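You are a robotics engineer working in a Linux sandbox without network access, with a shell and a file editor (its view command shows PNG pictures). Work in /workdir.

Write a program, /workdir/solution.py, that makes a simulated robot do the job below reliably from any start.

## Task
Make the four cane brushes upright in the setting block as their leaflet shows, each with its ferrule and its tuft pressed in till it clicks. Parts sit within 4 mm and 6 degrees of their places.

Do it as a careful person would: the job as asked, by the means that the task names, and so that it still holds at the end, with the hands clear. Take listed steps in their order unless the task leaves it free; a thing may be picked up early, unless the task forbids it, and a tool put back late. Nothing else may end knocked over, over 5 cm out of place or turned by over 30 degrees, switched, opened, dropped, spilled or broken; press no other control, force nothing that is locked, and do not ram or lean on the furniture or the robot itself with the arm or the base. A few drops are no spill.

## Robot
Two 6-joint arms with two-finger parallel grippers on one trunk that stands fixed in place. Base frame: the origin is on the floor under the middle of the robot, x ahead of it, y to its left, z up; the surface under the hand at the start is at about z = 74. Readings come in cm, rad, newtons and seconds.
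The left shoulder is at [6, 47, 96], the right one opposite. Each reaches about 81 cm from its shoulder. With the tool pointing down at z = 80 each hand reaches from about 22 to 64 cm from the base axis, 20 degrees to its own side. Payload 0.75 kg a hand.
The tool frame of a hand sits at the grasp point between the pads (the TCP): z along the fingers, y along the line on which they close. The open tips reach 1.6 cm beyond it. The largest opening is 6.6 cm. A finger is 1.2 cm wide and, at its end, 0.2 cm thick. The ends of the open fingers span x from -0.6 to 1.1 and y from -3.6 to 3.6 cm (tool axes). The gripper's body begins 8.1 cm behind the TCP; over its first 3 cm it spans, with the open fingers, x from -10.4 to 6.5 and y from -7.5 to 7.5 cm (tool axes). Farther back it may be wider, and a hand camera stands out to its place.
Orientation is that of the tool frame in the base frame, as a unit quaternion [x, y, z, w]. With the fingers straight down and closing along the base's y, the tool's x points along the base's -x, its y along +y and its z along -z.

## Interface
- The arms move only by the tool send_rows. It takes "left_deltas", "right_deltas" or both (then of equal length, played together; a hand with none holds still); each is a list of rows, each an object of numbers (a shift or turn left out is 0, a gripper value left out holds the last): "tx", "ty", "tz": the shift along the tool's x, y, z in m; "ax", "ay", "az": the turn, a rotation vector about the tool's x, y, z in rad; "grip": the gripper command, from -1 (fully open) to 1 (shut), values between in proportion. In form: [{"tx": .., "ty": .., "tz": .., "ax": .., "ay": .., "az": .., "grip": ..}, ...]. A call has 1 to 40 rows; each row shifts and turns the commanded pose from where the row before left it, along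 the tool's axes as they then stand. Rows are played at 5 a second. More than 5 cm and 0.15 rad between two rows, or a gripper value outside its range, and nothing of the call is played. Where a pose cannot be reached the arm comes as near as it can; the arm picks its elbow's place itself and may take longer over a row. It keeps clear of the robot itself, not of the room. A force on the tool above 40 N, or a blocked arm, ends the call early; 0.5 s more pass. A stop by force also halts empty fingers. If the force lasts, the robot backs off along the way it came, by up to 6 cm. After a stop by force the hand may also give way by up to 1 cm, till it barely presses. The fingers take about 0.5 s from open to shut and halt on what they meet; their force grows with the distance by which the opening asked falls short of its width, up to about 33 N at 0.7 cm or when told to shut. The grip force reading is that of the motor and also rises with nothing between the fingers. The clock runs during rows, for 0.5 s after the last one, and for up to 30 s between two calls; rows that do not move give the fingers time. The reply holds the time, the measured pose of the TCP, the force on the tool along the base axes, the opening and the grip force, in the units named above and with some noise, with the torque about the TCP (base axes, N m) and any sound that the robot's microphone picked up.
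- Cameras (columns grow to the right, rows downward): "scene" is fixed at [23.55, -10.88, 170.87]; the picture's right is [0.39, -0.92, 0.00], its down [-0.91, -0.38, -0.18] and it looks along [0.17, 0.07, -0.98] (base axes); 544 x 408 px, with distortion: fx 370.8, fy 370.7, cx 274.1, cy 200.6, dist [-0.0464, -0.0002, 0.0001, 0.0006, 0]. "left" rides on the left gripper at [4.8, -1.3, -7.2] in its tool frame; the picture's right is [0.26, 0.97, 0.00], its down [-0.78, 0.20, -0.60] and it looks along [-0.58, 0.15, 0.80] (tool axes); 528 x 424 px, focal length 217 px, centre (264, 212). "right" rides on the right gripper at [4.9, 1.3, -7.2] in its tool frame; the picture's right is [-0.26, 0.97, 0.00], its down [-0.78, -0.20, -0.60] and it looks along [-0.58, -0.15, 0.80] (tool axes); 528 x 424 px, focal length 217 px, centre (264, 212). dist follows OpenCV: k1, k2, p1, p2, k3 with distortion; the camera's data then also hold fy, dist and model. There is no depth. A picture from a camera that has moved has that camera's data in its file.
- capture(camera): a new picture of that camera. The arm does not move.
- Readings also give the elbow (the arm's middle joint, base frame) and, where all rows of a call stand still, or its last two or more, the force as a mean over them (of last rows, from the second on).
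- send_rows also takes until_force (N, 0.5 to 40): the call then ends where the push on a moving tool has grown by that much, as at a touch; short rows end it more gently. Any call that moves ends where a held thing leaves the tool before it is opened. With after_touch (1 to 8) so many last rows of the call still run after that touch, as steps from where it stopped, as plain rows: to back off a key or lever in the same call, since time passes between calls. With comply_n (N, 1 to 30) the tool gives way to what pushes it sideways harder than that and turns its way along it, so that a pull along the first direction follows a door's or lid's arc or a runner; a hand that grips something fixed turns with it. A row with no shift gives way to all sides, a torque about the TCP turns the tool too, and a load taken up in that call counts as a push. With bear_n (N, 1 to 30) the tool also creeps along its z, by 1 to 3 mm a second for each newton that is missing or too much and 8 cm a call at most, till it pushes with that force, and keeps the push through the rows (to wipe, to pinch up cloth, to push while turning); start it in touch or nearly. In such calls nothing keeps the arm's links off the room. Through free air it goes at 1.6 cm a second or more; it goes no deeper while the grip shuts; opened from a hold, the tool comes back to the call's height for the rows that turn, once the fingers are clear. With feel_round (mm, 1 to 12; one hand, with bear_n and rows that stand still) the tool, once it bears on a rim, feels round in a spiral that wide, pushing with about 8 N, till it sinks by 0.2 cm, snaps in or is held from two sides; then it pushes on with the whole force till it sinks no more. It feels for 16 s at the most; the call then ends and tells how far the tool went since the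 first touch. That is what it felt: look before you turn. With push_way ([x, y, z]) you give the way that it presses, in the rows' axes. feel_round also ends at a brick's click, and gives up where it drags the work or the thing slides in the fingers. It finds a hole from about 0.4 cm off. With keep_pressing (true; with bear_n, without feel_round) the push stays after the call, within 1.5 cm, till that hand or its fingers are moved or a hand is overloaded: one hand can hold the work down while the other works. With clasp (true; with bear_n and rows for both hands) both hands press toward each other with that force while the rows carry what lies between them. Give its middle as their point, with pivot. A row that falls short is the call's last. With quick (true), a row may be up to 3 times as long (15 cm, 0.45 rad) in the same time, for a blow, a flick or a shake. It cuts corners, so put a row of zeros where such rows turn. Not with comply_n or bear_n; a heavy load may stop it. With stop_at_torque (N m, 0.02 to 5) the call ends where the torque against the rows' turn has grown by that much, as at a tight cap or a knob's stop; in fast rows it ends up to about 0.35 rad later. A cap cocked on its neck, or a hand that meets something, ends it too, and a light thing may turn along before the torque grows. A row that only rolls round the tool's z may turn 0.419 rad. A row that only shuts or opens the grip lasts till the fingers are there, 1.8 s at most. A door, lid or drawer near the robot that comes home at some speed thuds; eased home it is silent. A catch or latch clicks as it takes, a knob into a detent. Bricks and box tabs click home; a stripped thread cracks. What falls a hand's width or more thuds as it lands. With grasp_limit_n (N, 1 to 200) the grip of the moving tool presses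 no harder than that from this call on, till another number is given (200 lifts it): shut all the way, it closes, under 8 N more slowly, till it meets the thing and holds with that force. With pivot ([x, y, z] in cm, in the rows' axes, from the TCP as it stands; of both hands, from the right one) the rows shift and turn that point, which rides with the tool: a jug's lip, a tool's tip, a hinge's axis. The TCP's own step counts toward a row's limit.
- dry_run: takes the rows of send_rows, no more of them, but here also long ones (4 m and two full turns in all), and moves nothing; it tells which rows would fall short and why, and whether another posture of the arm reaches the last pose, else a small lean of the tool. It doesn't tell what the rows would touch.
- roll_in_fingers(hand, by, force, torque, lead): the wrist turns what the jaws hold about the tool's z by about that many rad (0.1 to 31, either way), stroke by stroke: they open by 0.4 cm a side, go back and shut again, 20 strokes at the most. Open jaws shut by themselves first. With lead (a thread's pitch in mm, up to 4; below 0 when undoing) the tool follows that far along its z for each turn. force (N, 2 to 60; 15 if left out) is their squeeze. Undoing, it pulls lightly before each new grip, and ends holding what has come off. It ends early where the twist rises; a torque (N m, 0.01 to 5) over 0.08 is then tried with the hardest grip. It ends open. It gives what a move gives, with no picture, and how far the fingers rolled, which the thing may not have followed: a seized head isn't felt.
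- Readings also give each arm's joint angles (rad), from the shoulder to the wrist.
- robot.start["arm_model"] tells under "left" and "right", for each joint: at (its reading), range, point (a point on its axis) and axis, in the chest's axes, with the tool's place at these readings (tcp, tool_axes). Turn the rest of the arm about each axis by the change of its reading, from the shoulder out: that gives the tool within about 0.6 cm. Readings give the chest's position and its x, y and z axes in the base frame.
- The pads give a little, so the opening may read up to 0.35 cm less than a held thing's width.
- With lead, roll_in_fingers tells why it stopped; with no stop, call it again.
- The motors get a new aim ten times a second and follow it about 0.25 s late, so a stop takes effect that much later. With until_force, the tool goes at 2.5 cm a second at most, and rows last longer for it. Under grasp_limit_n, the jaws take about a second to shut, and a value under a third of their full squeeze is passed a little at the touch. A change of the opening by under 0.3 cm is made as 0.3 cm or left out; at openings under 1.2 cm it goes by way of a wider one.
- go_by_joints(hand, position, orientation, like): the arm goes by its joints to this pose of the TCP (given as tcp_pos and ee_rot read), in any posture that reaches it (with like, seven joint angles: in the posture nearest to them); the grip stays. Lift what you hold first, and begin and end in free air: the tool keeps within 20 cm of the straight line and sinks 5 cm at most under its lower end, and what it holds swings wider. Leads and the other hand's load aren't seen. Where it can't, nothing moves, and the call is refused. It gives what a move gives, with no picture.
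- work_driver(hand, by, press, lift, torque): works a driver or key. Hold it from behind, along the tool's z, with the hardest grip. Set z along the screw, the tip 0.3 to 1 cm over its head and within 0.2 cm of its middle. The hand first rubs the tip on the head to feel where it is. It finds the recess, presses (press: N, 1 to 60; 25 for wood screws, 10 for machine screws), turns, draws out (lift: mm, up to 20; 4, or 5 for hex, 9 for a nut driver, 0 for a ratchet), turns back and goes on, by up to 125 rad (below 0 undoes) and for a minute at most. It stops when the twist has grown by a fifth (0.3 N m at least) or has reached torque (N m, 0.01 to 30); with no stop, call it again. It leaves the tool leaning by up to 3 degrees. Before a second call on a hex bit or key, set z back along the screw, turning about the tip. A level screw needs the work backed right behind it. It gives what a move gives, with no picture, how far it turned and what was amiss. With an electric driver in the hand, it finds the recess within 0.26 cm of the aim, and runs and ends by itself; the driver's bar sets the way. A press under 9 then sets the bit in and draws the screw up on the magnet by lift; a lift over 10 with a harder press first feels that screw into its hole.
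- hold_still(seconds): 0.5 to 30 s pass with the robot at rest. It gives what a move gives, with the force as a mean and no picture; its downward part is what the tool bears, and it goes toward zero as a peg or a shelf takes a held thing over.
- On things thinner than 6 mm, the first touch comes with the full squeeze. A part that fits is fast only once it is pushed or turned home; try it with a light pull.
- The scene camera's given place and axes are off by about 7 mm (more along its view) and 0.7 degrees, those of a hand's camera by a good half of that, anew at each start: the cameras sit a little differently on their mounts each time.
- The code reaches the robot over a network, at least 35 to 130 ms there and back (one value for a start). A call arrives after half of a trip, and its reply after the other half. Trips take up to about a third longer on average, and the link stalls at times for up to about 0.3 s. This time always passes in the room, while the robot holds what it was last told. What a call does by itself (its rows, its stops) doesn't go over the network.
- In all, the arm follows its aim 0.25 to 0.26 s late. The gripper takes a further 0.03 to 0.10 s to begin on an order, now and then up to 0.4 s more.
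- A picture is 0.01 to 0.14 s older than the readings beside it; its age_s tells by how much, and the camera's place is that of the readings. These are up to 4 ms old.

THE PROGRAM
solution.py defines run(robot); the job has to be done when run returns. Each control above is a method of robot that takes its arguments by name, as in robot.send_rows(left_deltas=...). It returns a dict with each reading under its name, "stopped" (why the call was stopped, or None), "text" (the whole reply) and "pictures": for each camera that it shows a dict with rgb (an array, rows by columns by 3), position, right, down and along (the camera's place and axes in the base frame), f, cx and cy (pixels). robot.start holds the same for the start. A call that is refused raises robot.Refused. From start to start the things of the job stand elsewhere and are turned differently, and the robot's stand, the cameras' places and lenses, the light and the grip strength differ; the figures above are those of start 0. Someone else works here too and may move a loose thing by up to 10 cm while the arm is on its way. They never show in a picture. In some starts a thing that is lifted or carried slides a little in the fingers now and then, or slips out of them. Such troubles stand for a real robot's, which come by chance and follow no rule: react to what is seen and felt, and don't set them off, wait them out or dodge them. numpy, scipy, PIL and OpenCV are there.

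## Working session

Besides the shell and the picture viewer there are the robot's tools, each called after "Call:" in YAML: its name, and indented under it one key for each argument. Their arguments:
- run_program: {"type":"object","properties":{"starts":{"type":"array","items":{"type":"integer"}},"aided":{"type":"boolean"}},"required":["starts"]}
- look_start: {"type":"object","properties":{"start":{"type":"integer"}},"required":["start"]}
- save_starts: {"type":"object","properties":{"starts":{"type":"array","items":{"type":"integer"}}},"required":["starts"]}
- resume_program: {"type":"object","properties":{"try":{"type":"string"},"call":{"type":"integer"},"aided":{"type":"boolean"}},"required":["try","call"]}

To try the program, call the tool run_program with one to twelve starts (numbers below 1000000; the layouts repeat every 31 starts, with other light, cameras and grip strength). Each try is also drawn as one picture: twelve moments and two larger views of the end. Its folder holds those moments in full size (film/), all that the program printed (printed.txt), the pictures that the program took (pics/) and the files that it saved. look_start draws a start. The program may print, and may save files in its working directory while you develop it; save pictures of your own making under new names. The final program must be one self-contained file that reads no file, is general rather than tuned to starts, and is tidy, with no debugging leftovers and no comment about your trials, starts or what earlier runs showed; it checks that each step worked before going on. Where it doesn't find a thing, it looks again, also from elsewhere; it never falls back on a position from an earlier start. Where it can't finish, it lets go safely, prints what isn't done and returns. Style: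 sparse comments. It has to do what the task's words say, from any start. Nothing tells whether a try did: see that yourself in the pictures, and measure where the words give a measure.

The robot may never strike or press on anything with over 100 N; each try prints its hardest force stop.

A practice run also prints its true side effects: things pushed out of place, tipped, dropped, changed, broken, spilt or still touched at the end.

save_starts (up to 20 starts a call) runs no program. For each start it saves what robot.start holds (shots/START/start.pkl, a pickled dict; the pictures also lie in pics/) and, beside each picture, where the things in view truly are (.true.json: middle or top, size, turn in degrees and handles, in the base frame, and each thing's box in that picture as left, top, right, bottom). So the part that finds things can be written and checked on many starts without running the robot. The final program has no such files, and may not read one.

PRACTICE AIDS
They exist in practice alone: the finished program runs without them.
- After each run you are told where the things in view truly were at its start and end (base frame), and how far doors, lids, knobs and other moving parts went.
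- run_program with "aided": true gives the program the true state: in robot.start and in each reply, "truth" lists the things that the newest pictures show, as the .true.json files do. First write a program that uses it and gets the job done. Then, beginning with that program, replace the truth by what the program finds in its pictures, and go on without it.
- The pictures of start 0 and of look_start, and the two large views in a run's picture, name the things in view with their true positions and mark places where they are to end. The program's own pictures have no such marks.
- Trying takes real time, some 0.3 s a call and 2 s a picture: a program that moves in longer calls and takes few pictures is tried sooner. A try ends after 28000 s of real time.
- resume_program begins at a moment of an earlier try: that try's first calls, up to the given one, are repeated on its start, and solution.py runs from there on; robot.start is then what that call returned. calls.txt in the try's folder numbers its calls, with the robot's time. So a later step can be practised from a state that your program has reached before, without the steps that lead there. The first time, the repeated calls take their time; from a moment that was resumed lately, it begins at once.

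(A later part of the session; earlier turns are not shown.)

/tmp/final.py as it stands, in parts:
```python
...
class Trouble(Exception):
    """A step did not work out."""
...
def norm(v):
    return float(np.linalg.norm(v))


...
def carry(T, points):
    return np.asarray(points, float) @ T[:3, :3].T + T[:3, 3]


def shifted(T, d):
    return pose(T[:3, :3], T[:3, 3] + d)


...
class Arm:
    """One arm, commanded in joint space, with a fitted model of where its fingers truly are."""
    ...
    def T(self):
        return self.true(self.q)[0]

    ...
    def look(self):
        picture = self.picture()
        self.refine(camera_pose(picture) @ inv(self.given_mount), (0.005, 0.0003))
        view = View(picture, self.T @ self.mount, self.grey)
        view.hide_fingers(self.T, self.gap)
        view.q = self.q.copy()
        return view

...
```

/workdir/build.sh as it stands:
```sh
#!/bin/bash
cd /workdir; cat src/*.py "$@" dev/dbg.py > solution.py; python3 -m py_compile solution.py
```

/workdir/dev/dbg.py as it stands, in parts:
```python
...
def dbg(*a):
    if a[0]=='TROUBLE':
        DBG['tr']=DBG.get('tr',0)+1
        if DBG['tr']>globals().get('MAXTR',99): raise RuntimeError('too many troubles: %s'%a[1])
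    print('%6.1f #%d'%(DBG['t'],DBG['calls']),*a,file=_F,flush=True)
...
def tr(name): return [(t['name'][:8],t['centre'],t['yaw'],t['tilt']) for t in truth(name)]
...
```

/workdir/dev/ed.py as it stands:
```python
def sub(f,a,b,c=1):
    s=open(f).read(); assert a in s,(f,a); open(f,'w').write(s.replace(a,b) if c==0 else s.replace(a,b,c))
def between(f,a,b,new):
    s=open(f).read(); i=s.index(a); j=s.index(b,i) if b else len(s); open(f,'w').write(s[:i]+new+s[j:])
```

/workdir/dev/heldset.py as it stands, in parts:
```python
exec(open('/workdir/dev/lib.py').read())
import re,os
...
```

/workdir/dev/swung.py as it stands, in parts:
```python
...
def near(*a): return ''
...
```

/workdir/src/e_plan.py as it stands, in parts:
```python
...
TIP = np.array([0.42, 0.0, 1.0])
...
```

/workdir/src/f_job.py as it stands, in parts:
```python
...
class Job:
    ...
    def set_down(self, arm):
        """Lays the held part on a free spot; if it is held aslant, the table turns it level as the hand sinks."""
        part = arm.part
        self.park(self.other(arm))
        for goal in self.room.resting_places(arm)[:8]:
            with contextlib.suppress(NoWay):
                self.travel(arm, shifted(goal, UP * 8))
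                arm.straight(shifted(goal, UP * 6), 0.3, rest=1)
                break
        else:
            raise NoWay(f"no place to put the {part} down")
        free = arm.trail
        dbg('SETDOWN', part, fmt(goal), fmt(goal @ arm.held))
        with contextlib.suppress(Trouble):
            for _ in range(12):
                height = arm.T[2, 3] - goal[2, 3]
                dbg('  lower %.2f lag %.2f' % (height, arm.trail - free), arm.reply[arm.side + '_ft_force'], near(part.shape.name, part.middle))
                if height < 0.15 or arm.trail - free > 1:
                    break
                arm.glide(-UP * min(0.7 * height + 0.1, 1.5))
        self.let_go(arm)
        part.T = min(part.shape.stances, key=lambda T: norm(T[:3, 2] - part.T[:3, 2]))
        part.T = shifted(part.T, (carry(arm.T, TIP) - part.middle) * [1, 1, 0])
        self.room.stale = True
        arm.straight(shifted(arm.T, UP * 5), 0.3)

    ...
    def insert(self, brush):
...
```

View /workdir/v/m.png

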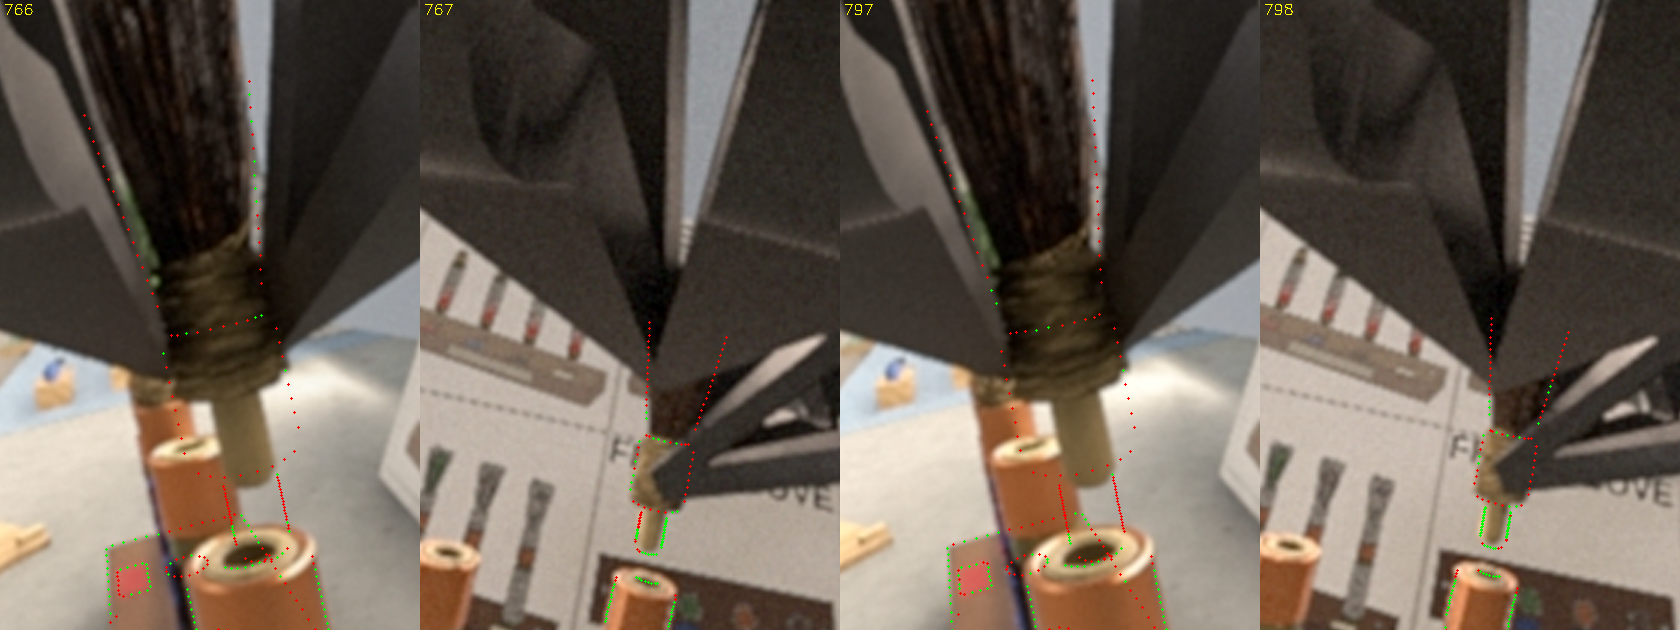

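```bash
cd /workdir && python3 - <<'EOF'
import sys; sys.path.insert(0,'/workdir/dev')
from ed import *
sub('/workdir/src/f_job.py','''        part.T = min(part.shape.stances, key=lambda T: norm(T[:3, 2] - part.T[:3, 2]))
        part.T = shifted(part.T, (carry(arm.T, TIP) - part.middle) * [1, 1, 0])
        self.room.stale = True
''','')
EOF
cat > dev/x5.py <<'EOF'
REPLAY=('036_start110',63); MAXTR=8
_fp=Job.fit_part
def _fit(self,brush,shape):
    _fp(self,brush,shape); raise RuntimeError('enough')
Job.fit_part=_fit
_sd=Job.set_down
def _set(self,arm):
    _gl=Arm.glide
    def gl(s,*a,**k): _gl(s,*a,**k); s.look()
    Arm.glide=gl
    try: _sd(self,arm); arm.look(); dbg('after',tr('red-bound'))
    finally: Arm.glide=_gl
Job.set_down=_set
EOF
./build.sh dev/x5.py
```

```text
(no output)
```

Call:
resume_program:
  try: "036_start110"
  call: 63
  aided: true

```text
start 110: the program ran to its end; ended at 320 s after 117 calls; force stops 0; side effects: none; picture: runs/037_start110/film.png
truly, at the start (base frame, cm): red-bound cane middle [52.8, 11.8, 75.5], turned -170.0 degrees; copper ferrule middle [50.2, -0.3, 74.9], turned -69.0 degrees; blue-bound cane middle [43.8, 10.3, 75.5], turned -170.0 degrees; copper ferrule middle [51.4, -7.0, 74.9], turned -113.0 degrees; black-bound cane middle [57.4, 12.5, 75.5], turned -170.0 degrees; copper ferrule middle [54.2, -21.6, 74.9], turned -72.0 degrees; white-bound cane middle [48.3, 11.0, 75.5], turned -170.0 degrees; copper ferrule middle [51.6, -15.3, 74.9], turned -107.0 degrees; flax tuft middle [55.4, -33.6, 79.0], turned -107.0 degrees; iris leaf tuft middle [45.5, -30.5, 79.0], turned -107.0 degrees; pine needle tuft middle [60.4, -35.1, 79.0], turned -107.0 degrees; coconut fibre tuft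 middle [50.5, -32.0, 79.0], turned -107.0 degrees; cane rest middle [50.4, 11.4, 74.6], turned -81.0 degrees; tuft holder middle [53.0, -32.8, 75.1], turned -107.0 degrees; black thumb nut middle [45.2, -46.1, 74.8], turned -90.0 degrees; black thumb nut middle [50.8, -46.1, 74.8], turned -90.0 degrees
truly, at the end (base frame, cm): red-bound cane middle [60.7, 1.1, 79.7], turned -71.0 degrees; copper ferrule middle [50.2, -0.3, 74.9], turned -69.0 degrees; blue-bound cane middle [43.7, 10.3, 75.6], turned -170.0 degrees; copper ferrule middle [51.4, -7.0, 74.9], turned -113.0 degrees; black-bound cane middle [57.3, 12.6, 75.6], turned -170.0 degrees; copper ferrule middle [54.2, -21.6, 74.9], turned -72.0 degrees; white-bound cane middle [48.2, 11.0, 75.6], turned -170.0 degrees; copper ferrule middle [51.6, -15.3, 74.9], turned -107.0 degrees; flax tuft middle [55.4, -33.6, 79.0], turned -107.0 degrees; iris leaf tuft middle [45.5, -30.5, 79.0], turned -107.0 degrees; pine needle tuft middle [60.4, -35.1, 79.0], turned -107.0 degrees; coconut fibre tuft middle [50.5, -32.0, 79.0], turned -107.0 degrees; cane rest middle [50.3, 11.4, 74.6], turned -80.0 degrees; cane brush leaflet middle [80.4, -3.3, 87.3], turned -95.0 degrees; tuft holder middle [53.0, -32.8, 75.1], turned -107.0 degrees; peg holder middle [51.7, 65.2, 75.6], turned -90.0 degrees
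Trouble with the red brush: the red cane has shifted in the fingers.
Trouble with the red brush: the red cane had to be moved first.
CRASH RuntimeError('enough')
```

```bash
cd /workdir && grep -v TEXT runs/037_start110/dbg.txt | sed -n '/SWUNG/,$p' | grep -v -E "block|cone|sink" | cut -c1-190 | head -40; grep TEXT runs/037_start110/dbg.txt | tail -5 | cut -c1-150
```

```text
 119.4 #63   SWUNG 0.26 [0.2  0.92] [-1.31  2.01  0.87 -0.27  0.42 -1.66] [42.27  4.79 85.66]/[ 32.1 -49.7  21.6]
 119.4 #63 TROUBLE the red cane has shifted in the fingers
 164.8 #69 SETDOWN red cane [35.9  -5.22 76.07]/[ 45.2 -24.2 -35. ] [33.05 -3.64 76.39]/[ 49.6 -25.1 -29.3]
 164.8 #69   lower 6.14 lag 0.00 [-2.5, 9.2, 5.5] <[37.9, -6.6, 79.5] 178 119>
 166.4 #71   lower 4.78 lag 0.11 [-4.0, 8.7, 5.5] <[37.9, -6.6, 78.0] 178 119>
 168.1 #73   lower 3.46 lag 0.27 [-2.3, 9.4, 7.3] <[38.0, -6.7, 76.8] -179 116>
 169.7 #75   lower 1.85 lag 0.15 [-3.8, 8.5, 7.1] <[43.7, 10.3, 75.6] -170 90>
 171.4 #77   lower 0.58 lag 0.26 [-3.2, 8.7, 6.9] <[43.7, 10.3, 75.6] -170 90>
 172.7 #79   lower 0.57 lag 0.75 [-2.8, 9.2, 9.6] <[43.7, 10.3, 75.6] -170 90>
 173.9 #81   lower 0.54 lag 1.21 [-4.4, 10.1, 11.9] <[43.7, 10.3, 75.6] -170 90>
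 177.6 #84 after [('red-boun', [38.4, -7.3, 74.9], -119.0, 90)]
 177.6 #84 TROUBLE the red cane had to be moved first
 199.4 #95   examined red cane [0.83 0.21] [33.26 -4.05 76.83]/[ 50.6 -25.9 -27.4] [34.1  -4.6  74.96]/[ 59.5 -30.5   0.9] <[38.4, -7.3, 74.9] -119 90>
 199.4 #95 take left red cane 2.4 (105, -38, 3.8, array([ 1.07,  1.05,  0.86, -0.13,  1.  ,  0.53]))
 212.9 #101   part red cane sup 0.68 n 76 [0.82 1.  ] [ 0.6  1.   0.5  0.4  0.2 -1. ] [34.18 -4.64 74.89]/[ 60.5 -29.5   0.2] <[38.4, -7.3, 74.9] -119 90>
 216.9 #105   part red cane sup 0.63 n 141 [0.76 1.  ] [ 0.7  1.2  0.5  0.4  0.2 -1. ] [34.18 -4.64 74.92]/[ 60.5 -29.5   0.1] <[38.4, -7.3, 74.9] -119 90>
 220.1 #108   part red cane sup 0.62 n 208 [0.73 1.  ] [ 0.9  1.6  0.5  0.3  0.2 -0.8] [34.16 -4.64 74.97]/[ 60.5 -29.5  -0.2] <[38.4, -7.3, 74.9] -119 90>
 222.9 #110 gap 1.73 [-0.28  0.17  3.71]
 225.7 #112   held red cane 0 0.65 [0.71 0.81] [ 4.01 -0.03  0.32] s 3.64 [33.96 -4.62 79.11]/[ 60.7 -29.3  -1.1] <[38.2, -7.3, 79.0] -122 91>
 237.3 #117   held red cane 0 0.61 [0.62 0.81] [ 4.1  -0.03  0.28] s 3.73 [43.78  2.26 83.99]/[ 0.3 -1.  89. ] <[43.6, 2.0, 89.1] -78 1>
 237.3 #117 take right red cane 0.5 (50, 24, 3.8, array([ 1.08,  0.58,  1.44, -1.  ,  0.58,  1.38]))
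 245.8 #122   part red cane sup 0.60 n 37 [0.81 0.58] [-0.4  1.   0.  -0.3 -0.3  0.3] [43.42  2.03 84.16]/[ 2.1 -0.2 87.9] <[43.7, 1.9, 89.1] -78 1>
 250.1 #126   part red cane sup 0.47 n 77 [0.6  0.92] [ 0.1  0.5  0.   0.1 -0.1  0.1] [43.74  2.23 84.03]/[ 1.2 -1.2 88.3] <[43.7, 1.9, 89.1] -78 1>
 253.3 #129   part red cane sup 0.47 n 128 [0.54 1.  ] [ 0.   0.4  0.   0.1 -0.1  0.1] [43.76  2.21 84.04]/[ 1.1 -1.  88.5] <[43.7, 1.9, 89.1] -78 1>
 257.4 #132 gap 1.76 [-0.04 -0.06  7.04]
 260.6 #135   held red cane 0 0.50 [0.56 0.94] [5.74 0.02 5.68] s 7.09 [43.69  2.23 83.77]/[ 1.2 -0.8 88.5] <[43.6, 2.0, 88.9] -79 1>
 260.6 #135 place 1.8491022072113552 32.33673499904437 [ 0.77  1.03  0.82 -0.35  0.47  0.43]
 279.5 #145   held red cane 0 0.58 [0.6  0.94] [ 5.74 -0.03  5.67] s 7.08 [61.86  0.54 81.87]/[ 0.3  0.2 89.6] <[61.7, 0.6, 87.0] -71 0>
 279.5 #145   socket 0.75 [-0.03 -0.04 -0.  ] ERR own [-0.06 -0.07 -0.03]
 283.4 #149   held red cane 0 0.59 [0.6  0.94] [ 5.74 -0.    5.61] s 7.04 [61.3   0.58 79.15]/[ 0.3  0.2 89.7] <[61.1, 0.6, 84.2] -70 0>
 283.4 #149   socket 0.87 [-0.04 -0.06  0.06] ERR own [-0.02 -0.01 -0.01]
 283.4 #150   beside 0.78 0.71 n 43 slide 0.13 range 12.95 [ 0.02 -0.02 -0.02] ERR two [ 0.07  0.03 -0.  ]
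 287.2 #153   held red cane 0 0.57 [0.57 0.94] [ 5.75 -0.02  5.68] s 7.10 [61.08  0.93 77.89]/[ 0.2  0.4 89.5] <[60.9, 1.0, 83.0] -71 0>
 287.2 #153   socket 0.85 [ 0.02 -0.02 -0.01] ERR own [-0.1  -0.07  0.  ]
 287.2 #154   beside 0.77 0.68 n 43 slide 0.24 range 13.12 [-0.05  0.08  0.01] ERR two [ 0.05 -0.   -0.06]
 293.8 #160 ENTRY cane 0 [0. 0. 0.] 3,12,30/14 0,10,30/14 -4,3,-7/-22 -2,4,2/-12 D 0.87 2.7  <[60.7, 1.1, 81.1] -71 0> <[60.7, 1.1, 81.1] -71 0>
 301.1 #167   press 3 [ 0.13  0.11 -2.35] [-6.9, -6.9, 9.6] [ 0.3  0.3 -0.1]
 301.1 #168 PRESSED False 2.35  <[60.8, 1.1, 79.7] -71 0> <[60.8, 1.1, 79.7] -71 0>
 320.1 #180 INSPECT cane 0.51 sup 0.42 [-0.    0.02  0.03] 0.1 <[60.7, 1.1, 79.7] -71 0>
 320.1 #180 Traceback (most recent call last):
```

```bash
cd /workdir && python3 - <<'EOF'
import glob,re,numpy as np
for f in sorted(glob.glob('runs/03[1-46]_start*/dbg.txt')):
    for l in open(f):
        if ' examined ' in l:
            m=re.findall(r'\[([^\]]*)\]/',l)
            if len(m)==2:
                a,b=(np.array(x.split(),float) for x in m)
                if np.linalg.norm(a-b)>1.5 and 'ferrule' not in l or np.linalg.norm((a-b)[:2])>2.2: print(f[5:17],l.strip()[:150])
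        if 'TROUBLE' in l and '110' not in f and '_start97' not in f: print(f[5:17],l.strip()[:130])
EOF
grep -v TEXT runs/036_start107/dbg.txt | awk '/===== cane white/{n=1} n' | grep -v -E "block|cone|sink|found (tuft|ferr)" | cut -c1-170 | head -22
```

```text
031_start11/ 227.1 #125   examined ferrule [0.87 0.78 0.41 0.38] [43.41  3.87 74.14]/[-1.1  0.1 88.9] [50.3   4.03 73.94]/[-0.9  0.2 89.1] <[44.6, 2.3, 74.9] -51 0
031_start21/ 779.0 #529   examined iris tuft [0.4  0.26] [57.78 -7.37 76.26]/[ 6.1  1.3 83.8] [55.56 -5.62 74.72]/[-80.   -9.    4.3] <[52.1, -5.1, 75.1] -85 85>
031_start21/ 857.8 #563 TROUBLE no hand gets at the iris tuft
031_start21/ 874.1 #572 TROUBLE no hand gets at the iris tuft
031_start21/ 890.1 #581 TROUBLE no hand gets at the iris tuft
031_start21/ 906.4 #590 TROUBLE no hand gets at the iris tuft
031_start21/ dbg('TROUBLE', trouble)
031_start23/ 230.2 #123   examined ferrule [0.94 0.93 0.86 0.7 ] [ 43.34 -12.72  74.23]/[ 1.1 -0.3 88.9] [ 53.47 -13.54  74.04]/[-1.1 -0.5 88.8] <[44.2, -12.5, 74.
032_start12/ 1077.1 #649 TROUBLE the right arm fell short
032_start15/ 229.9 #125   examined blue cane [0.61 0.33 0.3  0.2 ] [40.57 12.82 75.34]/[39.6 50.4 -0.3] [46.68 21.36 75.69]/[-34.4 -55.6   0. ] <[44.7, 16.7, 75.6]
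032_start15/ 490.8 #295 TROUBLE the black cane had to be moved first
032_start15/ 1074.3 #673 TROUBLE no hand gets at the ferrule
032_start15/ 1092.3 #682 TROUBLE no hand gets at the ferrule
032_start15/ 1120.6 #696 TROUBLE the ferrule is not where it was
032_start15/ 1135.0 #705   examined ferrule [0.71] [ 53.06 -18.56  74.08]/[-1.2  0.9 88.6] [ 48.13 -11.38  73.8 ]/[-0.1 -1.1 88.9] <[49.3, -12.1, 74.9] -67 0>
032_start20/ 560.4 #345 TROUBLE the left arm stopped in row 8 (left hand): the held thing left the tool; the commanded pose is now the measured
032_start20/ 574.2 #355   examined white cane [0.6  0.32 0.31 0.3  0.27 0.26] [46.5  15.04 78.28]/[ 20.  -70.   -0.8] [46.69 15.63 75.29]/[ 15.9 -74.    1.5] <[47.
032_start20/ 1285.1 #807 TROUBLE the right arm stopped in row 3 (right hand): the force on the tool passed its limit at 41 N (the readings are 
032_start20/ 1319.8 #822 TROUBLE the coconut tuft is not where it was
032_start20/ 1358.5 #840 TROUBLE the right arm stopped in row 7 (right hand): the force on the tool passed its limit at 41 N (the readings are 
032_start20/ 1391.0 #858 TROUBLE the right arm stopped in row 8 (right hand): the force on the tool passed its limit at 40 N (the readings are 
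032_start20/ 1424.1 #876 TROUBLE the right arm stopped in row 7 (right hand): the force on the tool passed its limit at 40 N (the readings are 
032_start20/ 1458.1 #894 TROUBLE the right arm stopped in row 6 (right hand): the force on the tool passed its limit at 42 N (the readings are 
032_start29/ 323.5 #178 TROUBLE the blue cane is not where it was
032_start29/ 352.1 #196 TROUBLE the blue cane is not where it was
032_start29/ 380.9 #214 TROUBLE the blue cane is not where it was
032_start29/ 565.8 #324   examined black cane [0.66 0.35 0.3  0.22 0.16] [57.86 19.05 75.54]/[ -0.9 -88.9   0.7] [59.65 18.84 75.33]/[  6.4 -83.4   1.4] <[61.4, 13
032_start29/ 713.9 #412   examined white cane [0.63 0.37 0.3  0.27 0.25] [48.67 19.28 75.4 ]/[ -1.1 -88.9  -0. ] [50.43 17.31 75.57]/[  7.9 -82.1  -0.3] <[52.4, 12
032_start29/ 1579.6 #956 TROUBLE the right arm fell short
032_start49/ 370.0 #212 TROUBLE no hand gets at the black cane
032_start49/ 385.5 #221 TROUBLE no hand gets at the black cane
032_start49/ 400.9 #230 TROUBLE no hand gets at the black cane
032_start49/ 416.5 #239 TROUBLE no hand gets at the black cane
032_start49/ 431.8 #248 TROUBLE no hand gets at the black cane
032_start49/ 447.5 #257 TROUBLE no hand gets at the black cane
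032_start49/ 463.0 #266 TROUBLE no hand gets at the black cane
032_start49/ 478.1 #275 TROUBLE no hand gets at the black cane
032_start49/ 493.4 #284 TROUBLE no hand gets at the black cane
032_start49/ 1190.7 #740 TROUBLE the iris tuft is not where it was
032_start49/ 1220.3 #758 TROUBLE the iris tuft is not where it was
032_start49/ 1373.1 #844 TROUBLE the iris tuft had to be moved first
032_start56/ 414.1 #242 TROUBLE the black cane had to be moved first
032_start59/ 1028.2 #634 TROUBLE the ferrule had to be moved first
033_start76/ 654.9 #413 TROUBLE laid down for practice
033_start76/ 673.3 #422   examined ferrule [0.69 0.64] [37.79 -5.91 75.04]/[-28.1  56.3  17. ] [ 48.53 -14.05  74.79]/[-70.5  19.5   0.2] <[36.4, -5.7, 74.9] 30 90
033_start76/ 836.0 #534 TROUBLE the ferrule has shifted in the fingers
033_start76/ 840.5 #537 TROUBLE no place to put the ferrule down
033_start76/ 845.6 #540 TROUBLE no place to put the ferrule down
033_start76/ 849.9 #542 TROUBLE no place to put the ferrule down
033_start76/ 853.0 #544 TROUBLE no place to put the ferrule down
033_start76/ 856.1 #546 TROUBLE no place to put the ferrule down
033_start76/ 860.3 #548 TROUBLE no place to put the ferrule down
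033_start76/ 863.3 #550 TROUBLE no place to put the ferrule down
033_start76/ 866.3 #552 TROUBLE no place to put the ferrule down
033_start76/ 885.3 #559 TROUBLE no place to put the ferrule down
033_start76/ 888.5 #561 TROUBLE no place to put the ferrule down
033_start76/ 891.6 #563 TROUBLE no place to put the ferrule down
033_start76/ 894.6 #565 TROUBLE no place to put the ferrule down
033_start76/ 899.0 #567 TROUBLE no place to put the ferrule down
033_start76/ 902.0 #569 TROUBLE no place to put the ferrule down
033_start76/ dbg('TROUBLE', trouble)
033_start79/ 716.1 #425 TROUBLE laid down for practice
033_start79/ 994.4 #592 TROUBLE laid down for practice
033_start79/ 1522.0 #960 TROUBLE the ferrule does not go in as it was held
033_start79/ 2113.0 #1318 TROUBLE laid down for practice
033_start79/ 2306.2 #1425 TROUBLE laid down for practice
033_start80/ 1018.9 #654 TROUBLE the ferrule does not go in as it was held
033_start82/ 794.5 #515 TROUBLE the ferrule does not go in as it was held
033_start82/ 1049.5 #683 TROUBLE the ferrule does not go in as it was held
033_start82/ 1100.5 #717 TROUBLE the ferrule does not go in as it was held
033_start83/ 1360.3 #919 TROUBLE the pine tuft has shifted in the fingers
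033_start83/ 1396.1 #936 TROUBLE the pine tuft does not go in as it was held
033_start83/ 1411.6 #945   examined pine tuft [0.74 0.41 0.16] [39.44 -9.62 75.14]/[-22.9  43.1  38.2] [ 41.06 -11.26  74.85]/[-20.7  68.9   3.9] <[39.0, -7.2, 75.
033_start83/ 1459.9 #978 TROUBLE the socket for the pine tuft is not to be seen
033_start85/ 98.3 #44   examined red cane [0.39 0.38 0.29] [53.5  12.38 75.5 ]/[19.5 70.5 -0.1] [57.12 13.27 75.27]/[-21.7  68.3   1.3] <[56.4, 17.9, 75.5] 162 90>
033_start85/ 168.5 #78   examined red cane [0.51 0.37 0.31 0.25] [53.63 12.33 75.45]/[18.3 71.7 -0. ] [56.86 22.42 75.27]/[-17.1 -72.9   1.1] <[56.4, 17.9, 75.5] 1
033_start85/ 313.1 #175   examined blue cane [0.41 0.32 0.31 0.3  0.28 0.26] [48.34 25.43 75.64]/[-20.  -69.9  -1.5] [45.57 25.81 75.18]/[ 15.1 -74.9   0.3] <[47.8
033_start85/ 384.4 #209   examined blue cane [0.41 0.34 0.32 0.3  0.26] [48.56 25.37 75.55]/[-21.1 -68.8  -1.6] [45.53 25.82 75.13]/[ 15.3 -74.7   0.5] <[47.8, 20.
033_start85/ 505.2 #266   examined blue cane [0.4  0.33 0.31 0.3  0.28 0.27] [48.26 25.42 75.67]/[-18.9 -71.   -1.4] [45.68 25.83 75.06]/[ 14.5 -75.5   0.1] <[47.8
033_start85/ 505.2 #266 TROUBLE no blue cane is to be found
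033_start85/ 522.9 #275   examined blue cane [0.41 0.35 0.35 0.31 0.3  0.28 0.27] [48.26 25.42 75.67]/[-18.9 -71.   -1.4] [45.55 25.86 75.2 ]/[ 15.2 -74.8  -0.4] <
033_start85/ 600.2 #311   examined blue cane [0.41 0.33 0.32 0.31 0.3  0.27] [48.09 25.44 75.76]/[-14.5 -75.5  -0.8] [45.56 25.84 75.16]/[ 15.6 -74.4  -0.4] <[47.8
033_start85/ 724.7 #368   examined blue cane [0.4  0.32 0.32 0.32 0.31 0.26 0.26] [43.41 15.88 75.06]/[38.4 51.6  0.8] [45.53 25.86 75.16]/[ 15.4 -74.6   0.3] <[47
033_start85/ 724.7 #368 TROUBLE no blue cane is to be found
033_start85/ 742.5 #377   examined blue cane [0.39 0.33 0.32 0.32 0.31 0.27] [43.41 15.88 75.06]/[38.4 51.6  0.8] [45.61 25.89 75.13]/[ 14.5 -75.5   0.5] <[47.8, 2
033_start85/ 820.0 #413   examined blue cane [0.41 0.4  0.36 0.31 0.3  0.29] [48.54 25.41 75.57]/[-21.2 -68.7  -1.4] [48.62 16.09 75.11]/[-17.1  72.9  -0.1] <[47.8
033_start85/ 947.1 #470   examined blue cane [0.4  0.33 0.32 0.31 0.31 0.27 0.27] [43.42 15.92 75.12]/[38.5 51.5  0. ] [45.53 25.85 75.14]/[ 15.7 -74.3  -0.1] <[47
033_start85/ 947.1 #470 TROUBLE no blue cane is to be found
033_start85/ 965.3 #479   examined blue cane [0.39 0.32 0.31 0.31 0.29 0.28] [43.42 15.92 75.12]/[38.5 51.5  0. ] [45.59 25.89 75.13]/[ 14.9 -75.1   0.6] <[47.8, 2
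033_start85/ 1043.6 #515   examined blue cane [0.4  0.33 0.32 0.3  0.29] [48.49 25.26 75.68]/[-20.4 -69.5  -1.3] [45.53 25.9  75.21]/[ 15.4 -74.6   0.2] <[47.8, 20
033_start85/ 1165.8 #572   examined blue cane [0.4  0.4  0.33 0.33 0.32 0.27 0.27] [43.35 15.93 75.08]/[38.6 51.4  0.5] [48.66 15.84 75.05]/[-18.2  71.7   0.4] <[4
033_start85/ 1165.8 #572 TROUBLE no blue cane is to be found
033_start85/ 1183.7 #581   examined blue cane [0.4  0.38 0.35 0.31 0.3 ] [43.35 15.93 75.08]/[38.6 51.4  0.5] [48.54 15.86 75.19]/[-17.1  72.9  -0.2] <[47.8, 20.9,
033_start85/ 1258.3 #617   examined blue cane [0.41 0.32 0.31 0.3  0.29 0.28] [48.31 25.31 75.62]/[-19.6 -70.4  -0.9] [48.61 16.07 75.13]/[-17.2  72.8  -0.3] <[47.
033_start85/ 1375.0 #674   examined blue cane [0.41 0.33 0.32 0.32 0.28 0.27] [43.38 15.95 75.07]/[38.5 51.5  0.5] [45.5  25.87 75.16]/[ 15.9 -74.1  -0.5] <[47.8, 
033_start85/ 1375.0 #674 TROUBLE no blue cane is to be found
033_start85/ 1392.6 #683   examined blue cane [0.39 0.36 0.3  0.3  0.28] [43.38 15.95 75.07]/[38.5 51.5  0.5] [45.58 25.85 75.08]/[ 15.  -75.    0.5] <[47.8, 20.9,
033_start85/ 1468.8 #719   examined blue cane [0.41 0.34 0.3  0.3  0.3  0.28 0.27] [48.54 25.38 75.49]/[-20.7 -69.2  -1.7] [48.65 16.1  75.07]/[-17.3  72.7   0.2] 
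033_start85/ 1592.6 #776   examined blue cane [0.4  0.36 0.31 0.31 0.28 0.27 0.26] [43.38 15.92 75.07]/[38.7 51.3  0.2] [48.81 15.87 75.6 ]/[-21.5  68.5   0.6] <[4
033_start85/ 1592.6 #776 TROUBLE no blue cane is to be found
033_start85/ 1611.7 #785   examined blue cane [0.41 0.34 0.33 0.31 0.31 0.3  0.28] [43.38 15.92 75.07]/[38.7 51.3  0.2] [48.65 16.07 75.18]/[-17.6  72.4  -0.3] <[4
033_start85/ 1687.8 #821   examined blue cane [0.42 0.32 0.31 0.27 0.27] [48.32 25.38 75.51]/[-19.7 -70.3  -1.2] [45.48 25.89 75.18]/[ 15.7 -74.3  -0.3] <[47.8, 20
033_start85/ 1814.2 #878   examined blue cane [0.39 0.38 0.34 0.34 0.32 0.29 0.28 0.28] [43.38 15.93 75.16]/[38.3 51.7  0.1] [50.14 14.49 75.42]/[-41.2  48.8  -0.2
033_start85/ 1814.2 #878 TROUBLE no blue cane is to be found
033_start85/ 1833.4 #887   examined blue cane [0.39 0.34 0.34 0.34 0.31 0.3 ] [43.38 15.93 75.16]/[38.3 51.7  0.1] [48.57 15.83 75.06]/[-17.2  72.8   0.4] <[47.8, 
033_start85/ 1911.1 #923   examined blue cane [0.41 0.33 0.32 0.3  0.29] [48.47 25.39 75.58]/[-20.7 -69.3  -0.9] [45.54 25.89 75.16]/[ 15.  -75.    0.4] <[47.8, 20
033_start85/ 2036.6 #980 TROUBLE no blue cane is to be found
033_start85/ 2056.0 #989   examined blue cane [0.41 0.38 0.34 0.31 0.29 0.39 0.28] [43.37 15.93 75.06]/[38.7 51.3  0.7] [48.67 16.06 75.11]/[-17.3  72.7  -0.5] <[4
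033_start85/ 2131.4 #1023   examined blue cane [0.41 0.32 0.31 0.31 0.28 0.27] [48.1  25.5  75.39]/[-13.6 -76.4  -0.3] [45.59 25.94 75.05]/[ 15.6 -74.4   0.4] <[47
033_start85/ 2259.0 #1080   examined blue cane [0.41 0.38 0.32 0.31 0.29] [48.27 25.44 75.67]/[-18.8 -71.1  -1.8] [48.64 16.1  75.13]/[-17.2  72.8  -0.4] <[47.8, 2
033_start85/ 2259.0 #1080 TROUBLE no blue cane is to be found
033_start85/ 2278.5 #1089   examined blue cane [0.4  0.39 0.34 0.33 0.32 0.3  0.3  0.3 ] [48.27 25.44 75.67]/[-18.8 -71.1  -1.8] [50.17 14.35 75.45]/[-42.1  47.8  
033_start85/ 2353.6 #1123   examined blue cane [0.41 0.31 0.31 0.31 0.29 0.27 0.26] [43.4  16.01 75.01]/[38.5 51.5  0.3] [45.5  25.87 75.16]/[ 15.8 -74.2   0.2] <[
033_start85/ 2478.6 #1180   examined blue cane [0.41 0.32 0.32 0.31 0.3  0.29] [43.38 15.9  75.1 ]/[38.7 51.3  0.5] [45.53 25.87 75.11]/[ 15.5 -74.5   0.4] <[47.8,
033_start85/ 2478.6 #1180 TROUBLE no blue cane is to be found
033_start85/ 2501.6 #1194   examined black cane [0.35] [61.41 20.89 75.39]/[-17.9 -72.1   1. ] [58.12 11.   74.97]/[ 9.6 80.4 -0.4] <[60.9, 16.4, 75.6] 162 90>
033_start85/ 2578.8 #1230   examined black cane [0.4  0.24] [61.37 20.9  75.32]/[-17.1 -72.9   1.2] [59.9  10.89 74.92]/[-0.9 89.1 -0.2] <[60.9, 16.4, 75.6] 162 90
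033_start85/ 2702.0 #1287   examined black cane [0.37] [61.49 20.94 75.31]/[-18.4 -71.6   0.9] [58.16 11.05 74.86]/[ 9.6 80.4 -0.5] <[60.9, 16.4, 75.6] 162 90>
033_start85/ 2702.0 #1287 TROUBLE no black cane is to be found
033_start85/ 2794.8 #1332   examined black cane [0.36 0.26] [61.26 20.87 75.44]/[-16.6 -73.4   0.7] [58.12 11.03 74.93]/[ 9.5 80.5 -0.3] <[60.9, 16.4, 75.6] 162 90
033_start85/ 3132.8 #1521 TROUBLE the left arm stopped in row 3 (left hand): the force on the tool passed its limit at 40 N (the readings are f
033_start85/ 3226.7 #1564   examined white cane [0.4  0.35 0.34 0.33 0.33 0.32 0.31] [53.9  23.47 75.16]/[-23.4 -66.5  -0.8] [57.34 12.29 74.5 ]/[-71.9  18.1  -0.4
033_start85/ 3344.6 #1621   examined white cane [0.46 0.44 0.4  0.38 0.36 0.35] [44.2  14.83 75.25]/[18.3 71.7 -0.6] [60.31 19.89 74.46]/[-70.8  19.2   0.3] <[48.7
033_start85/ 3344.6 #1621 TROUBLE no white cane is to be found
033_start85/ 3362.9 #1630   examined white cane [0.45 0.41 0.39 0.38 0.35 0.35 0.34] [44.2  14.83 75.25]/[18.3 71.7 -0.6] [47.68 25.42 74.48]/[-18.7 -71.3  -0.1] <
033_start85/ 3504.1 #1708 TROUBLE the fingers have missed the white cane
033_start85/ 3520.2 #1717   examined white cane [0.43 0.43 0.42 0.36 0.34 0.32] [44.55 16.61 74.22]/[ 68.7 -21.3  -0.1] [55.88 12.71 74.54]/[-70.6  19.4  -0.6] <[5
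033_start85/ 3618.9 #1764 TROUBLE the left arm stopped in row 7 (left hand): the force on the tool passed its limit at 47 N (the readings are f
033_start85/ 3819.9 #1864 TROUBLE no white cane is to be found
033_start85/ 3837.7 #1873   examined white cane [0.46 0.38 0.38 0.36 0.35 0.32] [42.3  15.88 74.86]/[21.9 68.1 -0.1] [46.25 26.29 74.5 ]/[-19.7 -70.3  -0.3] <[47.0
033_start85/ 3905.6 #1907   examined white cane [0.4  0.39 0.39 0.38 0.37 0.37 0.35 0.34] [51.79 13.84 75.12]/[-69.7  20.2  -1.1] [55.72 12.74 74.46]/[-70.9  19.1 
033_start85/ 4020.1 #1964   examined white cane [0.47 0.43 0.39 0.39 0.36 0.36 0.36 0.36] [42.33 15.87 75.34]/[21.2 68.7 -1.5] [46.24 26.3  74.54]/[-20.2 -69.8  -0
033_start85/ dbg('TROUBLE', trouble)
033_start90/ 987.0 #604 TROUBLE the ferrule had to be moved first
034_start101 750.1 #484 TROUBLE the ferrule is not where it was
034_start101 766.7 #493   examined ferrule [0.86] [45.43 -7.83 73.91]/[ 0.6 -0.1 89.4] [46.3  -2.41 74.08]/[-0.5  0.3 89.4] None
034_start94/ 111.1 #57 TROUBLE the left arm stopped in row 2 (left hand): the held thing left the tool; the commanded pose is now the measured 
034_start94/ 127.2 #67   examined red cane [0.38 0.12 0.1 ] [54.7  19.39 83.8 ]/[-11.6 -78.4  -0.1] [55.44 26.89 74.96]/[-20.3 -69.6   1. ] None
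034_start94/ 258.3 #124 TROUBLE the red cane is not where it was
034_start94/ 278.1 #136 TROUBLE the red cane is not where it was
034_start99/ 871.0 #564   examined ferrule [0.6] [50.51 -2.97 74.24]/[ 0.1 -0.5 89.5] [45.61  1.1  73.84]/[-0.  -0.4 89.6] None
034_start99/ 1140.7 #745 TROUBLE the right hand does not get to its place
036_start107 515.4 #319 TROUBLE the left arm stopped in row 1 (left hand): the held thing left the tool; the commanded pose is now the measured
 474.0 #294 ===== cane white
 489.6 #302   examined white cane [0.75 0.29 0.18 0.13 0.08 0.05] [47.22 18.63 75.61]/[ 29.3 -60.7   0.3] [47.36 18.52 75.51]/[ 28.3 -61.7   0.6] None
 489.6 #302 take left white cane 0.6 (90, -143, 3.8, array([ 0.6 ,  0.94,  1.05,  0.09,  1.19, -0.52]))
 498.3 #306   part white cane sup 0.68 n 75 [0.69 1.  ] [ 0.8  0.4  0.1 -0.2  0.1 -0.6] [47.25 18.56 75.48]/[ 28.7 -61.3   0.1] None
 502.6 #310   part white cane sup 0.58 n 130 [0.64 1.  ] [ 1.4  0.8  0.1 -0.2  0.2 -0.3] [47.27 18.57 75.57]/[ 28.6 -61.4  -0.4] None
 506.0 #313   part white cane sup 0.57 n 190 [0.6 1. ] [ 1.8  1.   0.1 -0.1  0.2 -0.3] [47.27 18.56 75.61]/[ 28.6 -61.3  -0.6] None
 509.5 #315 gap 1.74 [ 0.03 -0.07  3.57]
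 512.4 #317   held white cane 0 0.67 [0.65 0.92] [ 3.95 -0.04  0.89] s 3.53 [46.94 18.64 79.81]/[ 29.5 -60.5  -0.7] None
 515.4 #319 TROUBLE the left arm stopped in row 1 (left hand): the held thing left the tool; the commanded pose is now the measured one
 573.4 #353   found cane red []
 573.4 #353   found cane blue []
 573.4 #353   found cane black []
 573.4 #353   found cane white [(0.73, '[46.41 26.7  74.97]/[  9.4 -80.5   1.3]', None)]
 594.6 #359   examined white cane [0.69 0.23 0.13 0.11] [46.41 26.7  74.97]/[  9.4 -80.5   1.3] [46.25 26.66 75.17]/[ 10.9 -79.    1.2] None
 594.6 #359 take left white cane 0.7 (90, -67, 3.8, array([ 0.51,  0.72,  1.5 ,  0.04,  0.92, -0.89]))
 604.2 #363   part white cane sup 0.73 n 81 [0.71 1.  ] [-0.5 -0.1 -0.8 -0.1  0.   0.4] [46.44 26.72 75.19]/[  9.  -80.8   1.5] None
 609.3 #367   part white cane sup 0.63 n 141 [0.66 1.  ] [-1.5 -0.3 -0.8 -0.1 -0.   0.4] [46.43 26.7  75.12]/[  9.1 -80.6   2.1] None
 612.8 #370   part white cane sup 0.58 n 196 [0.59 1.  ] [-1.9 -0.3 -0.8 -0.1 -0.1  0.2] [46.43 26.66 75.06]/[  9.2 -80.5   2.3] None
 616.1 #372 gap 1.74 [ 0.01 -0.07  3.83]
 619.1 #374   held white cane 0 0.67 [0.61 0.94] [ 4.15 -0.05  1.08] s 3.73 [46.64 26.34 80.22]/[  9.7 -79.3   4.6] None
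 628.2 #378   held white cane 0 0.50 [0.49 0.94] [ 4.18 -0.05  1.02] s 3.76 [43.19  2.01 85.  ]/[-0.9  0.1 89.1] None
 628.2 #378 take right white cane 0.7 (25, 38, 3.8, array([ 0.94,  0.71,  1.  , -0.13,  1.05,  0.22]))
```

```bash
cd /workdir && cat > dev/x6.py <<'EOF'
MAXTR=10; _done=set()
_gb=Job.get_bearings
def _get(self):
    _gb(self); self.brushes=[self.brushes[np.random.default_rng().integers(4)]]
Job.get_bearings=_get
_ins=Job.insert
def _insert(self,brush):
    p=self.right.part
    if p.shape not in _done:
        _done.add(p.shape); self.set_down(self.right); self.right.look(); dbg('after',near(p.shape.name,p.middle),p.middle); raise Trouble('laid down for practice')
    return _ins(self,brush)
Job.insert=_insert
EOF
./build.sh dev/x6.py
```

```text
(no output)
```

Call:
run_program:
  starts: [80,83,85]
  aided: true

```text
start 80: the program ran to its end; ended at 754 s after 443 calls; force stops 0; side effects: none; picture: runs/038_start80/film.png
truly, at the start (base frame, cm): red-bound cane middle [60.2, 15.6, 75.5], turned -176.0 degrees; copper ferrule middle [47.7, 7.1, 74.9], turned -125.0 degrees; blue-bound cane middle [51.0, 15.1, 75.5], turned -176.0 degrees; copper ferrule middle [44.4, -13.9, 74.9], turned -97.0 degrees; black-bound cane middle [64.8, 15.8, 75.5], turned -176.0 degrees; copper ferrule middle [53.7, -3.6, 74.9], turned -95.0 degrees; white-bound cane middle [55.6, 15.4, 75.5], turned -176.0 degrees; copper ferrule middle [49.0, -19.7, 74.9], turned -100.0 degrees; flax tuft middle [52.3, -32.0, 79.0], turned -112.0 degrees; iris leaf tuft middle [42.6, -28.1, 79.0], turned -112.0 degrees; pine needle tuft middle [57.1, -34.0, 79.0], turned -112.0 degrees; coconut fibre tuft middle [47.5, -30.0, 79.0], turned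 -112.0 degrees; cane rest middle [57.7, 15.5, 74.6], turned -87.0 degrees; tuft holder middle [49.9, -31.0, 75.1], turned -112.0 degrees
truly, at the end (base frame, cm): red-bound cane middle [60.0, 15.6, 75.6], turned -176.0 degrees; copper ferrule middle [47.7, 7.1, 74.9], turned -125.0 degrees; blue-bound cane middle [50.9, 15.1, 75.6], turned -176.0 degrees; copper ferrule middle [60.7, -17.0, 83.9], turned -131.0 degrees; black-bound cane middle [64.6, 15.9, 75.6], turned -176.0 degrees; copper ferrule middle [53.7, -3.6, 74.9], turned -95.0 degrees; white-bound cane middle [60.7, -17.0, 79.7], turned 104.0 degrees; copper ferrule middle [49.0, -19.7, 74.9], turned -100.0 degrees; flax tuft middle [51.9, -32.2, 79.0], turned -112.0 degrees; iris leaf tuft middle [42.3, -28.3, 79.0], turned -103.0 degrees; pine needle tuft middle [56.7, -34.1, 79.0], turned -112.0 degrees; coconut fibre tuft middle [60.7, -17.0, 87.7], turned -84.0 degrees; tuft holder middle [49.5, -31.2, 75.1], turned -112.0 degrees; black thumb nut middle [45.2, -46.1, 74.8], turned -90.0 degrees; black thumb nut middle [50.8, -46.1, 74.8], turned -90.0 degrees; black thumb nut middle [45.2, -51.5, 74.8], turned -90.0 degrees
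Trouble with the white brush: laid down for practice.
Trouble with the white brush: laid down for practice.
Trouble with the white brush: the coconut tuft is not where it was.
Trouble with the white brush: the coconut tuft is not where it was.
Trouble with the white brush: laid down for practice.
All four brushes are made.

start 83: the program ran to its end; ended at 697 s after 426 calls; force stops 0; side effects: none; picture: runs/038_start83/film.png
truly, at the start (base frame, cm): red-bound cane middle [48.4, 13.4, 75.5], turned -154.0 degrees; copper ferrule middle [42.9, -8.1, 74.9], turned -98.0 degrees; blue-bound cane middle [40.0, 9.5, 75.5], turned -154.0 degrees; copper ferrule middle [53.0, -11.8, 74.9], turned -86.0 degrees; black-bound cane middle [52.5, 15.3, 75.5], turned -154.0 degrees; copper ferrule middle [50.4, -20.7, 74.9], turned -68.0 degrees; white-bound cane middle [44.2, 11.4, 75.5], turned -154.0 degrees; copper ferrule middle [44.6, -12.2, 74.9], turned -93.0 degrees; flax tuft middle [66.3, -27.8, 79.0], turned -77.0 degrees; iris leaf tuft middle [56.2, -30.2, 79.0], turned -77.0 degrees; pine needle tuft middle [71.3, -26.6, 79.0], turned -77.0 degrees; coconut fibre tuft middle [61.2, -29.0, 79.0], turned -77.0 degrees; cane rest middle [46.1, 12.3, 74.6], turned -65.0 degrees; black thumb nut middle [45.2, -46.1, 74.8], turned -90.0 degrees; black thumb nut middle [50.8, -46.1, 74.8], turned -90.0 degrees; tuft holder middle [63.7, -28.4, 75.1], turned -77.0 degrees
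truly, at the end (base frame, cm): red-bound cane middle [48.3, 13.4, 75.5], turned -154.0 degrees; copper ferrule middle [60.7, -11.0, 83.9], turned -131.0 degrees; blue-bound cane middle [40.0, 9.5, 75.5], turned -154.0 degrees; copper ferrule middle [53.0, -11.8, 74.9], turned -86.0 degrees; black-bound cane middle [60.7, -11.0, 79.7], turned 160.0 degrees; copper ferrule middle [50.4, -20.7, 74.9], turned -68.0 degrees; white-bound cane middle [44.2, 11.4, 75.5], turned -154.0 degrees; copper ferrule middle [44.6, -12.2, 74.9], turned -93.0 degrees; flax tuft middle [66.1, -27.9, 79.0], turned -77.0 degrees; iris leaf tuft middle [56.0, -30.2, 79.0], turned -77.0 degrees; pine needle tuft middle [60.7, -11.0, 87.7], turned -119.0 degrees; coconut fibre tuft middle [61.1, -29.0, 79.0], turned -77.0 degrees; black thumb nut middle [45.2, -46.1, 74.8], turned -90.0 degrees; black thumb nut middle [50.8, -46.1, 74.8], turned -90.0 degrees; black thumb nut middle [45.2, -51.5, 74.8], turned -90.0 degrees; cane rest middle [46.1, 12.3, 74.6], turned -65.0 degrees
Trouble with the black brush: laid down for practice.
Trouble with the black brush: laid down for practice.
Trouble with the black brush: the pine tuft had to be moved first.
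Trouble with the black brush: laid down for practice.
All four brushes are made.

start 85: the program ran to its end; ended at 678 s after 415 calls; force stops 0; side effects: none; picture: runs/038_start85/film.png
truly, at the start (base frame, cm): red-bound cane middle [56.4, 17.9, 75.5], turned 162.0 degrees; copper ferrule middle [44.2, -12.5, 74.9], turned -113.0 degrees; blue-bound cane middle [47.7, 20.9, 75.5], turned 162.0 degrees; copper ferrule middle [54.3, -13.4, 74.9], turned -94.0 degrees; black-bound cane middle [60.8, 16.4, 75.5], turned 162.0 degrees; copper ferrule middle [50.3, -5.1, 74.9], turned -84.0 degrees; white-bound cane middle [52.1, 19.4, 75.5], turned 162.0 degrees; copper ferrule middle [49.5, -12.9, 74.9], turned -121.0 degrees; flax tuft middle [51.3, -32.6, 79.0], turned -104.0 degrees; iris leaf tuft middle [41.2, -30.0, 79.0], turned -104.0 degrees; pine needle tuft middle [56.3, -33.9, 79.0], turned -104.0 degrees; coconut fibre tuft middle [46.2, -31.3, 79.0], turned -104.0 degrees; cane rest middle [54.0, 18.7, 74.6], turned -109.0 degrees; tuft holder middle [48.8, -32.0, 75.1], turned -104.0 degrees; black thumb nut middle [45.2, -46.1, 74.8], turned -90.0 degrees; black thumb nut middle [45.2, -51.5, 74.8], turned -90.0 degrees
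truly, at the end (base frame, cm): red-bound cane middle [60.7, 1.0, 79.7], turned 17.0 degrees; copper ferrule middle [60.7, 1.0, 83.9], turned -107.0 degrees; blue-bound cane middle [47.5, 21.0, 75.6], turned 162.0 degrees; copper ferrule middle [54.3, -13.4, 74.9], turned -94.0 degrees; black-bound cane middle [60.6, 16.5, 75.6], turned 162.0 degrees; copper ferrule middle [50.3, -5.1, 74.9], turned -84.0 degrees; white-bound cane middle [51.9, 19.5, 75.6], turned 162.0 degrees; copper ferrule middle [49.5, -12.9, 74.9], turned -121.0 degrees; flax tuft middle [60.7, 1.0, 87.7], turned 159.0 degrees; iris leaf tuft middle [41.2, -30.0, 79.0], turned -105.0 degrees; pine needle tuft middle [56.3, -34.0, 79.0], turned -105.0 degrees; coconut fibre tuft middle [46.2, -31.3, 79.0], turned -105.0 degrees; tuft holder middle [48.7, -32.0, 75.1], turned -105.0 degrees; black thumb nut middle [45.2, -46.1, 74.8], turned -90.0 degrees; black thumb nut middle [50.8, -46.1, 74.8], turned -90.0 degrees; black thumb nut middle [45.2, -51.5, 74.8], turned -90.0 degrees
Trouble with the red brush: laid down for practice.
Trouble with the red brush: laid down for practice.
Trouble with the red brush: laid down for practice.
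All four brushes are made.
```

```bash
cd /workdir && for s in 80 83 85; do grep -E "SETDOWN|lower|after" runs/038_start$s/dbg.txt | awk '/SETDOWN/{printf "%s %s: ", $4,$5} /lower/{l=$4" "$6} /after/{print l, $0}' | cut -c1-130; done; grep -B4 "not where" runs/038_start80/dbg.txt | grep -v block | cut -c1-200 | head -12
```

```text
white cane: 0.12 0.33  176.3 #93 after <[36.9, -5.6, 74.9] 60 90> [37.38 -3.98 74.34]
ferrule [36.89: -0.01 -0.26  378.5 #216 after <[36.5, -6.8, 74.9] -83 0> [37.07 -5.14 74.99]
coconut tuft: 0.40 1.03  624.5 #362 after <[36.4, -5.7, 75.1] 62 85> [37.29 -4.56 76.07]
black cane: 0.06 0.36  172.1 #93 after <[36.8, -1.9, 75.0] 90 90> [37.26 -1.73 74.61]
ferrule [36.79: 0.00 -0.44  369.2 #217 after <[36.4, -4.7, 74.9] -99 0> [37.04 -4.69 75.01]
pine tuft: pine tuft: 0.00 0.00  582.8 #348 after <[36.5, -4.3, 75.1] -35 85> [37.14 -4.18 75.14]
red cane: 0.14 -0.02  184.4 #97 after <[36.5, -4.1, 75.0] -121 90> [35.61 -4.61 75.24]
ferrule [35.08: -0.04 -0.18  401.5 #237 after <[36.4, -6.5, 74.9] -105 0> [35.45 -6.83 74.97]
flax tuft: 0.06 -0.12  559.2 #336 after <[36.1, -6.4, 75.1] -125 85> [35.6  -6.39 75.33]
 504.8 #295   part coconut tuft sup 0.32 n 42 [0.38 1.  ] [-1.5  0.   0.   0.3 -1.   0.3] [ 48.14 -28.73  75.02]/[ 0.3  0.2 89.7] <[47.5, -30.0, 79.0] -112 0>
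 504.8 #295   cone 2.2 miss [ 0.22 -0.05 -0.04] rot [ 0.8 -0.2  0.1] [ 7. -8.  2. -7. -6. 11.] [0.17 0.03 1.  ]
 506.4 #296   cone 1.2 miss [ 0.06 -0.02  0.05] rot [ 0.7 -0.3 -0. ] [ 7. -7.  4. -8. -7. 11.] 
 507.6 #298   part coconut tuft sup 0.28 n 54 [0.08 1.  ] [ 0.   0.1  0.  -0.1 -0.3 -1. ] [ 48.   -28.41  74.84]/[ 0.3 -0.7 89.3] <[47.5, -30.0, 79.0] -112 0>
 507.6 #298 TROUBLE the coconut tuft is not where it was
--
 544.9 #318   part coconut tuft sup 0.36 n 47 [0.31 1.  ] [ 0.2 -0.1 -0.  -0.3  0.   0.1] [ 47.91 -28.39  75.01]/[ 0.3 -0.1 89.6] <[47.5, -30.0, 79.0] -112 0>
 544.9 #318   cone 2.2 miss [0.05 0.08 0.04] rot [ 0.9 -0.7  0.2] [-0. -9.  4. -4. -1.  5.] [0.17 0.04 1.  ]
 546.5 #319   cone 1.2 miss [-0.01 -0.08 -0.02] rot [ 0.9 -0.7  0.2] [ 1. -9.  2. -2.  1.  3.] 
 547.7 #321   part coconut tuft sup 0.26 n 51 [0.06 1.  ] [ 0.2  0.2 -0.  -0.4  0.   0.2] [ 47.89 -28.39  75.02]/[ 0.5 -0.1 89.5] <[47.5, -30.0, 79.0] -112 0>
 547.7 #321 TROUBLE the coconut tuft is not where it was
```

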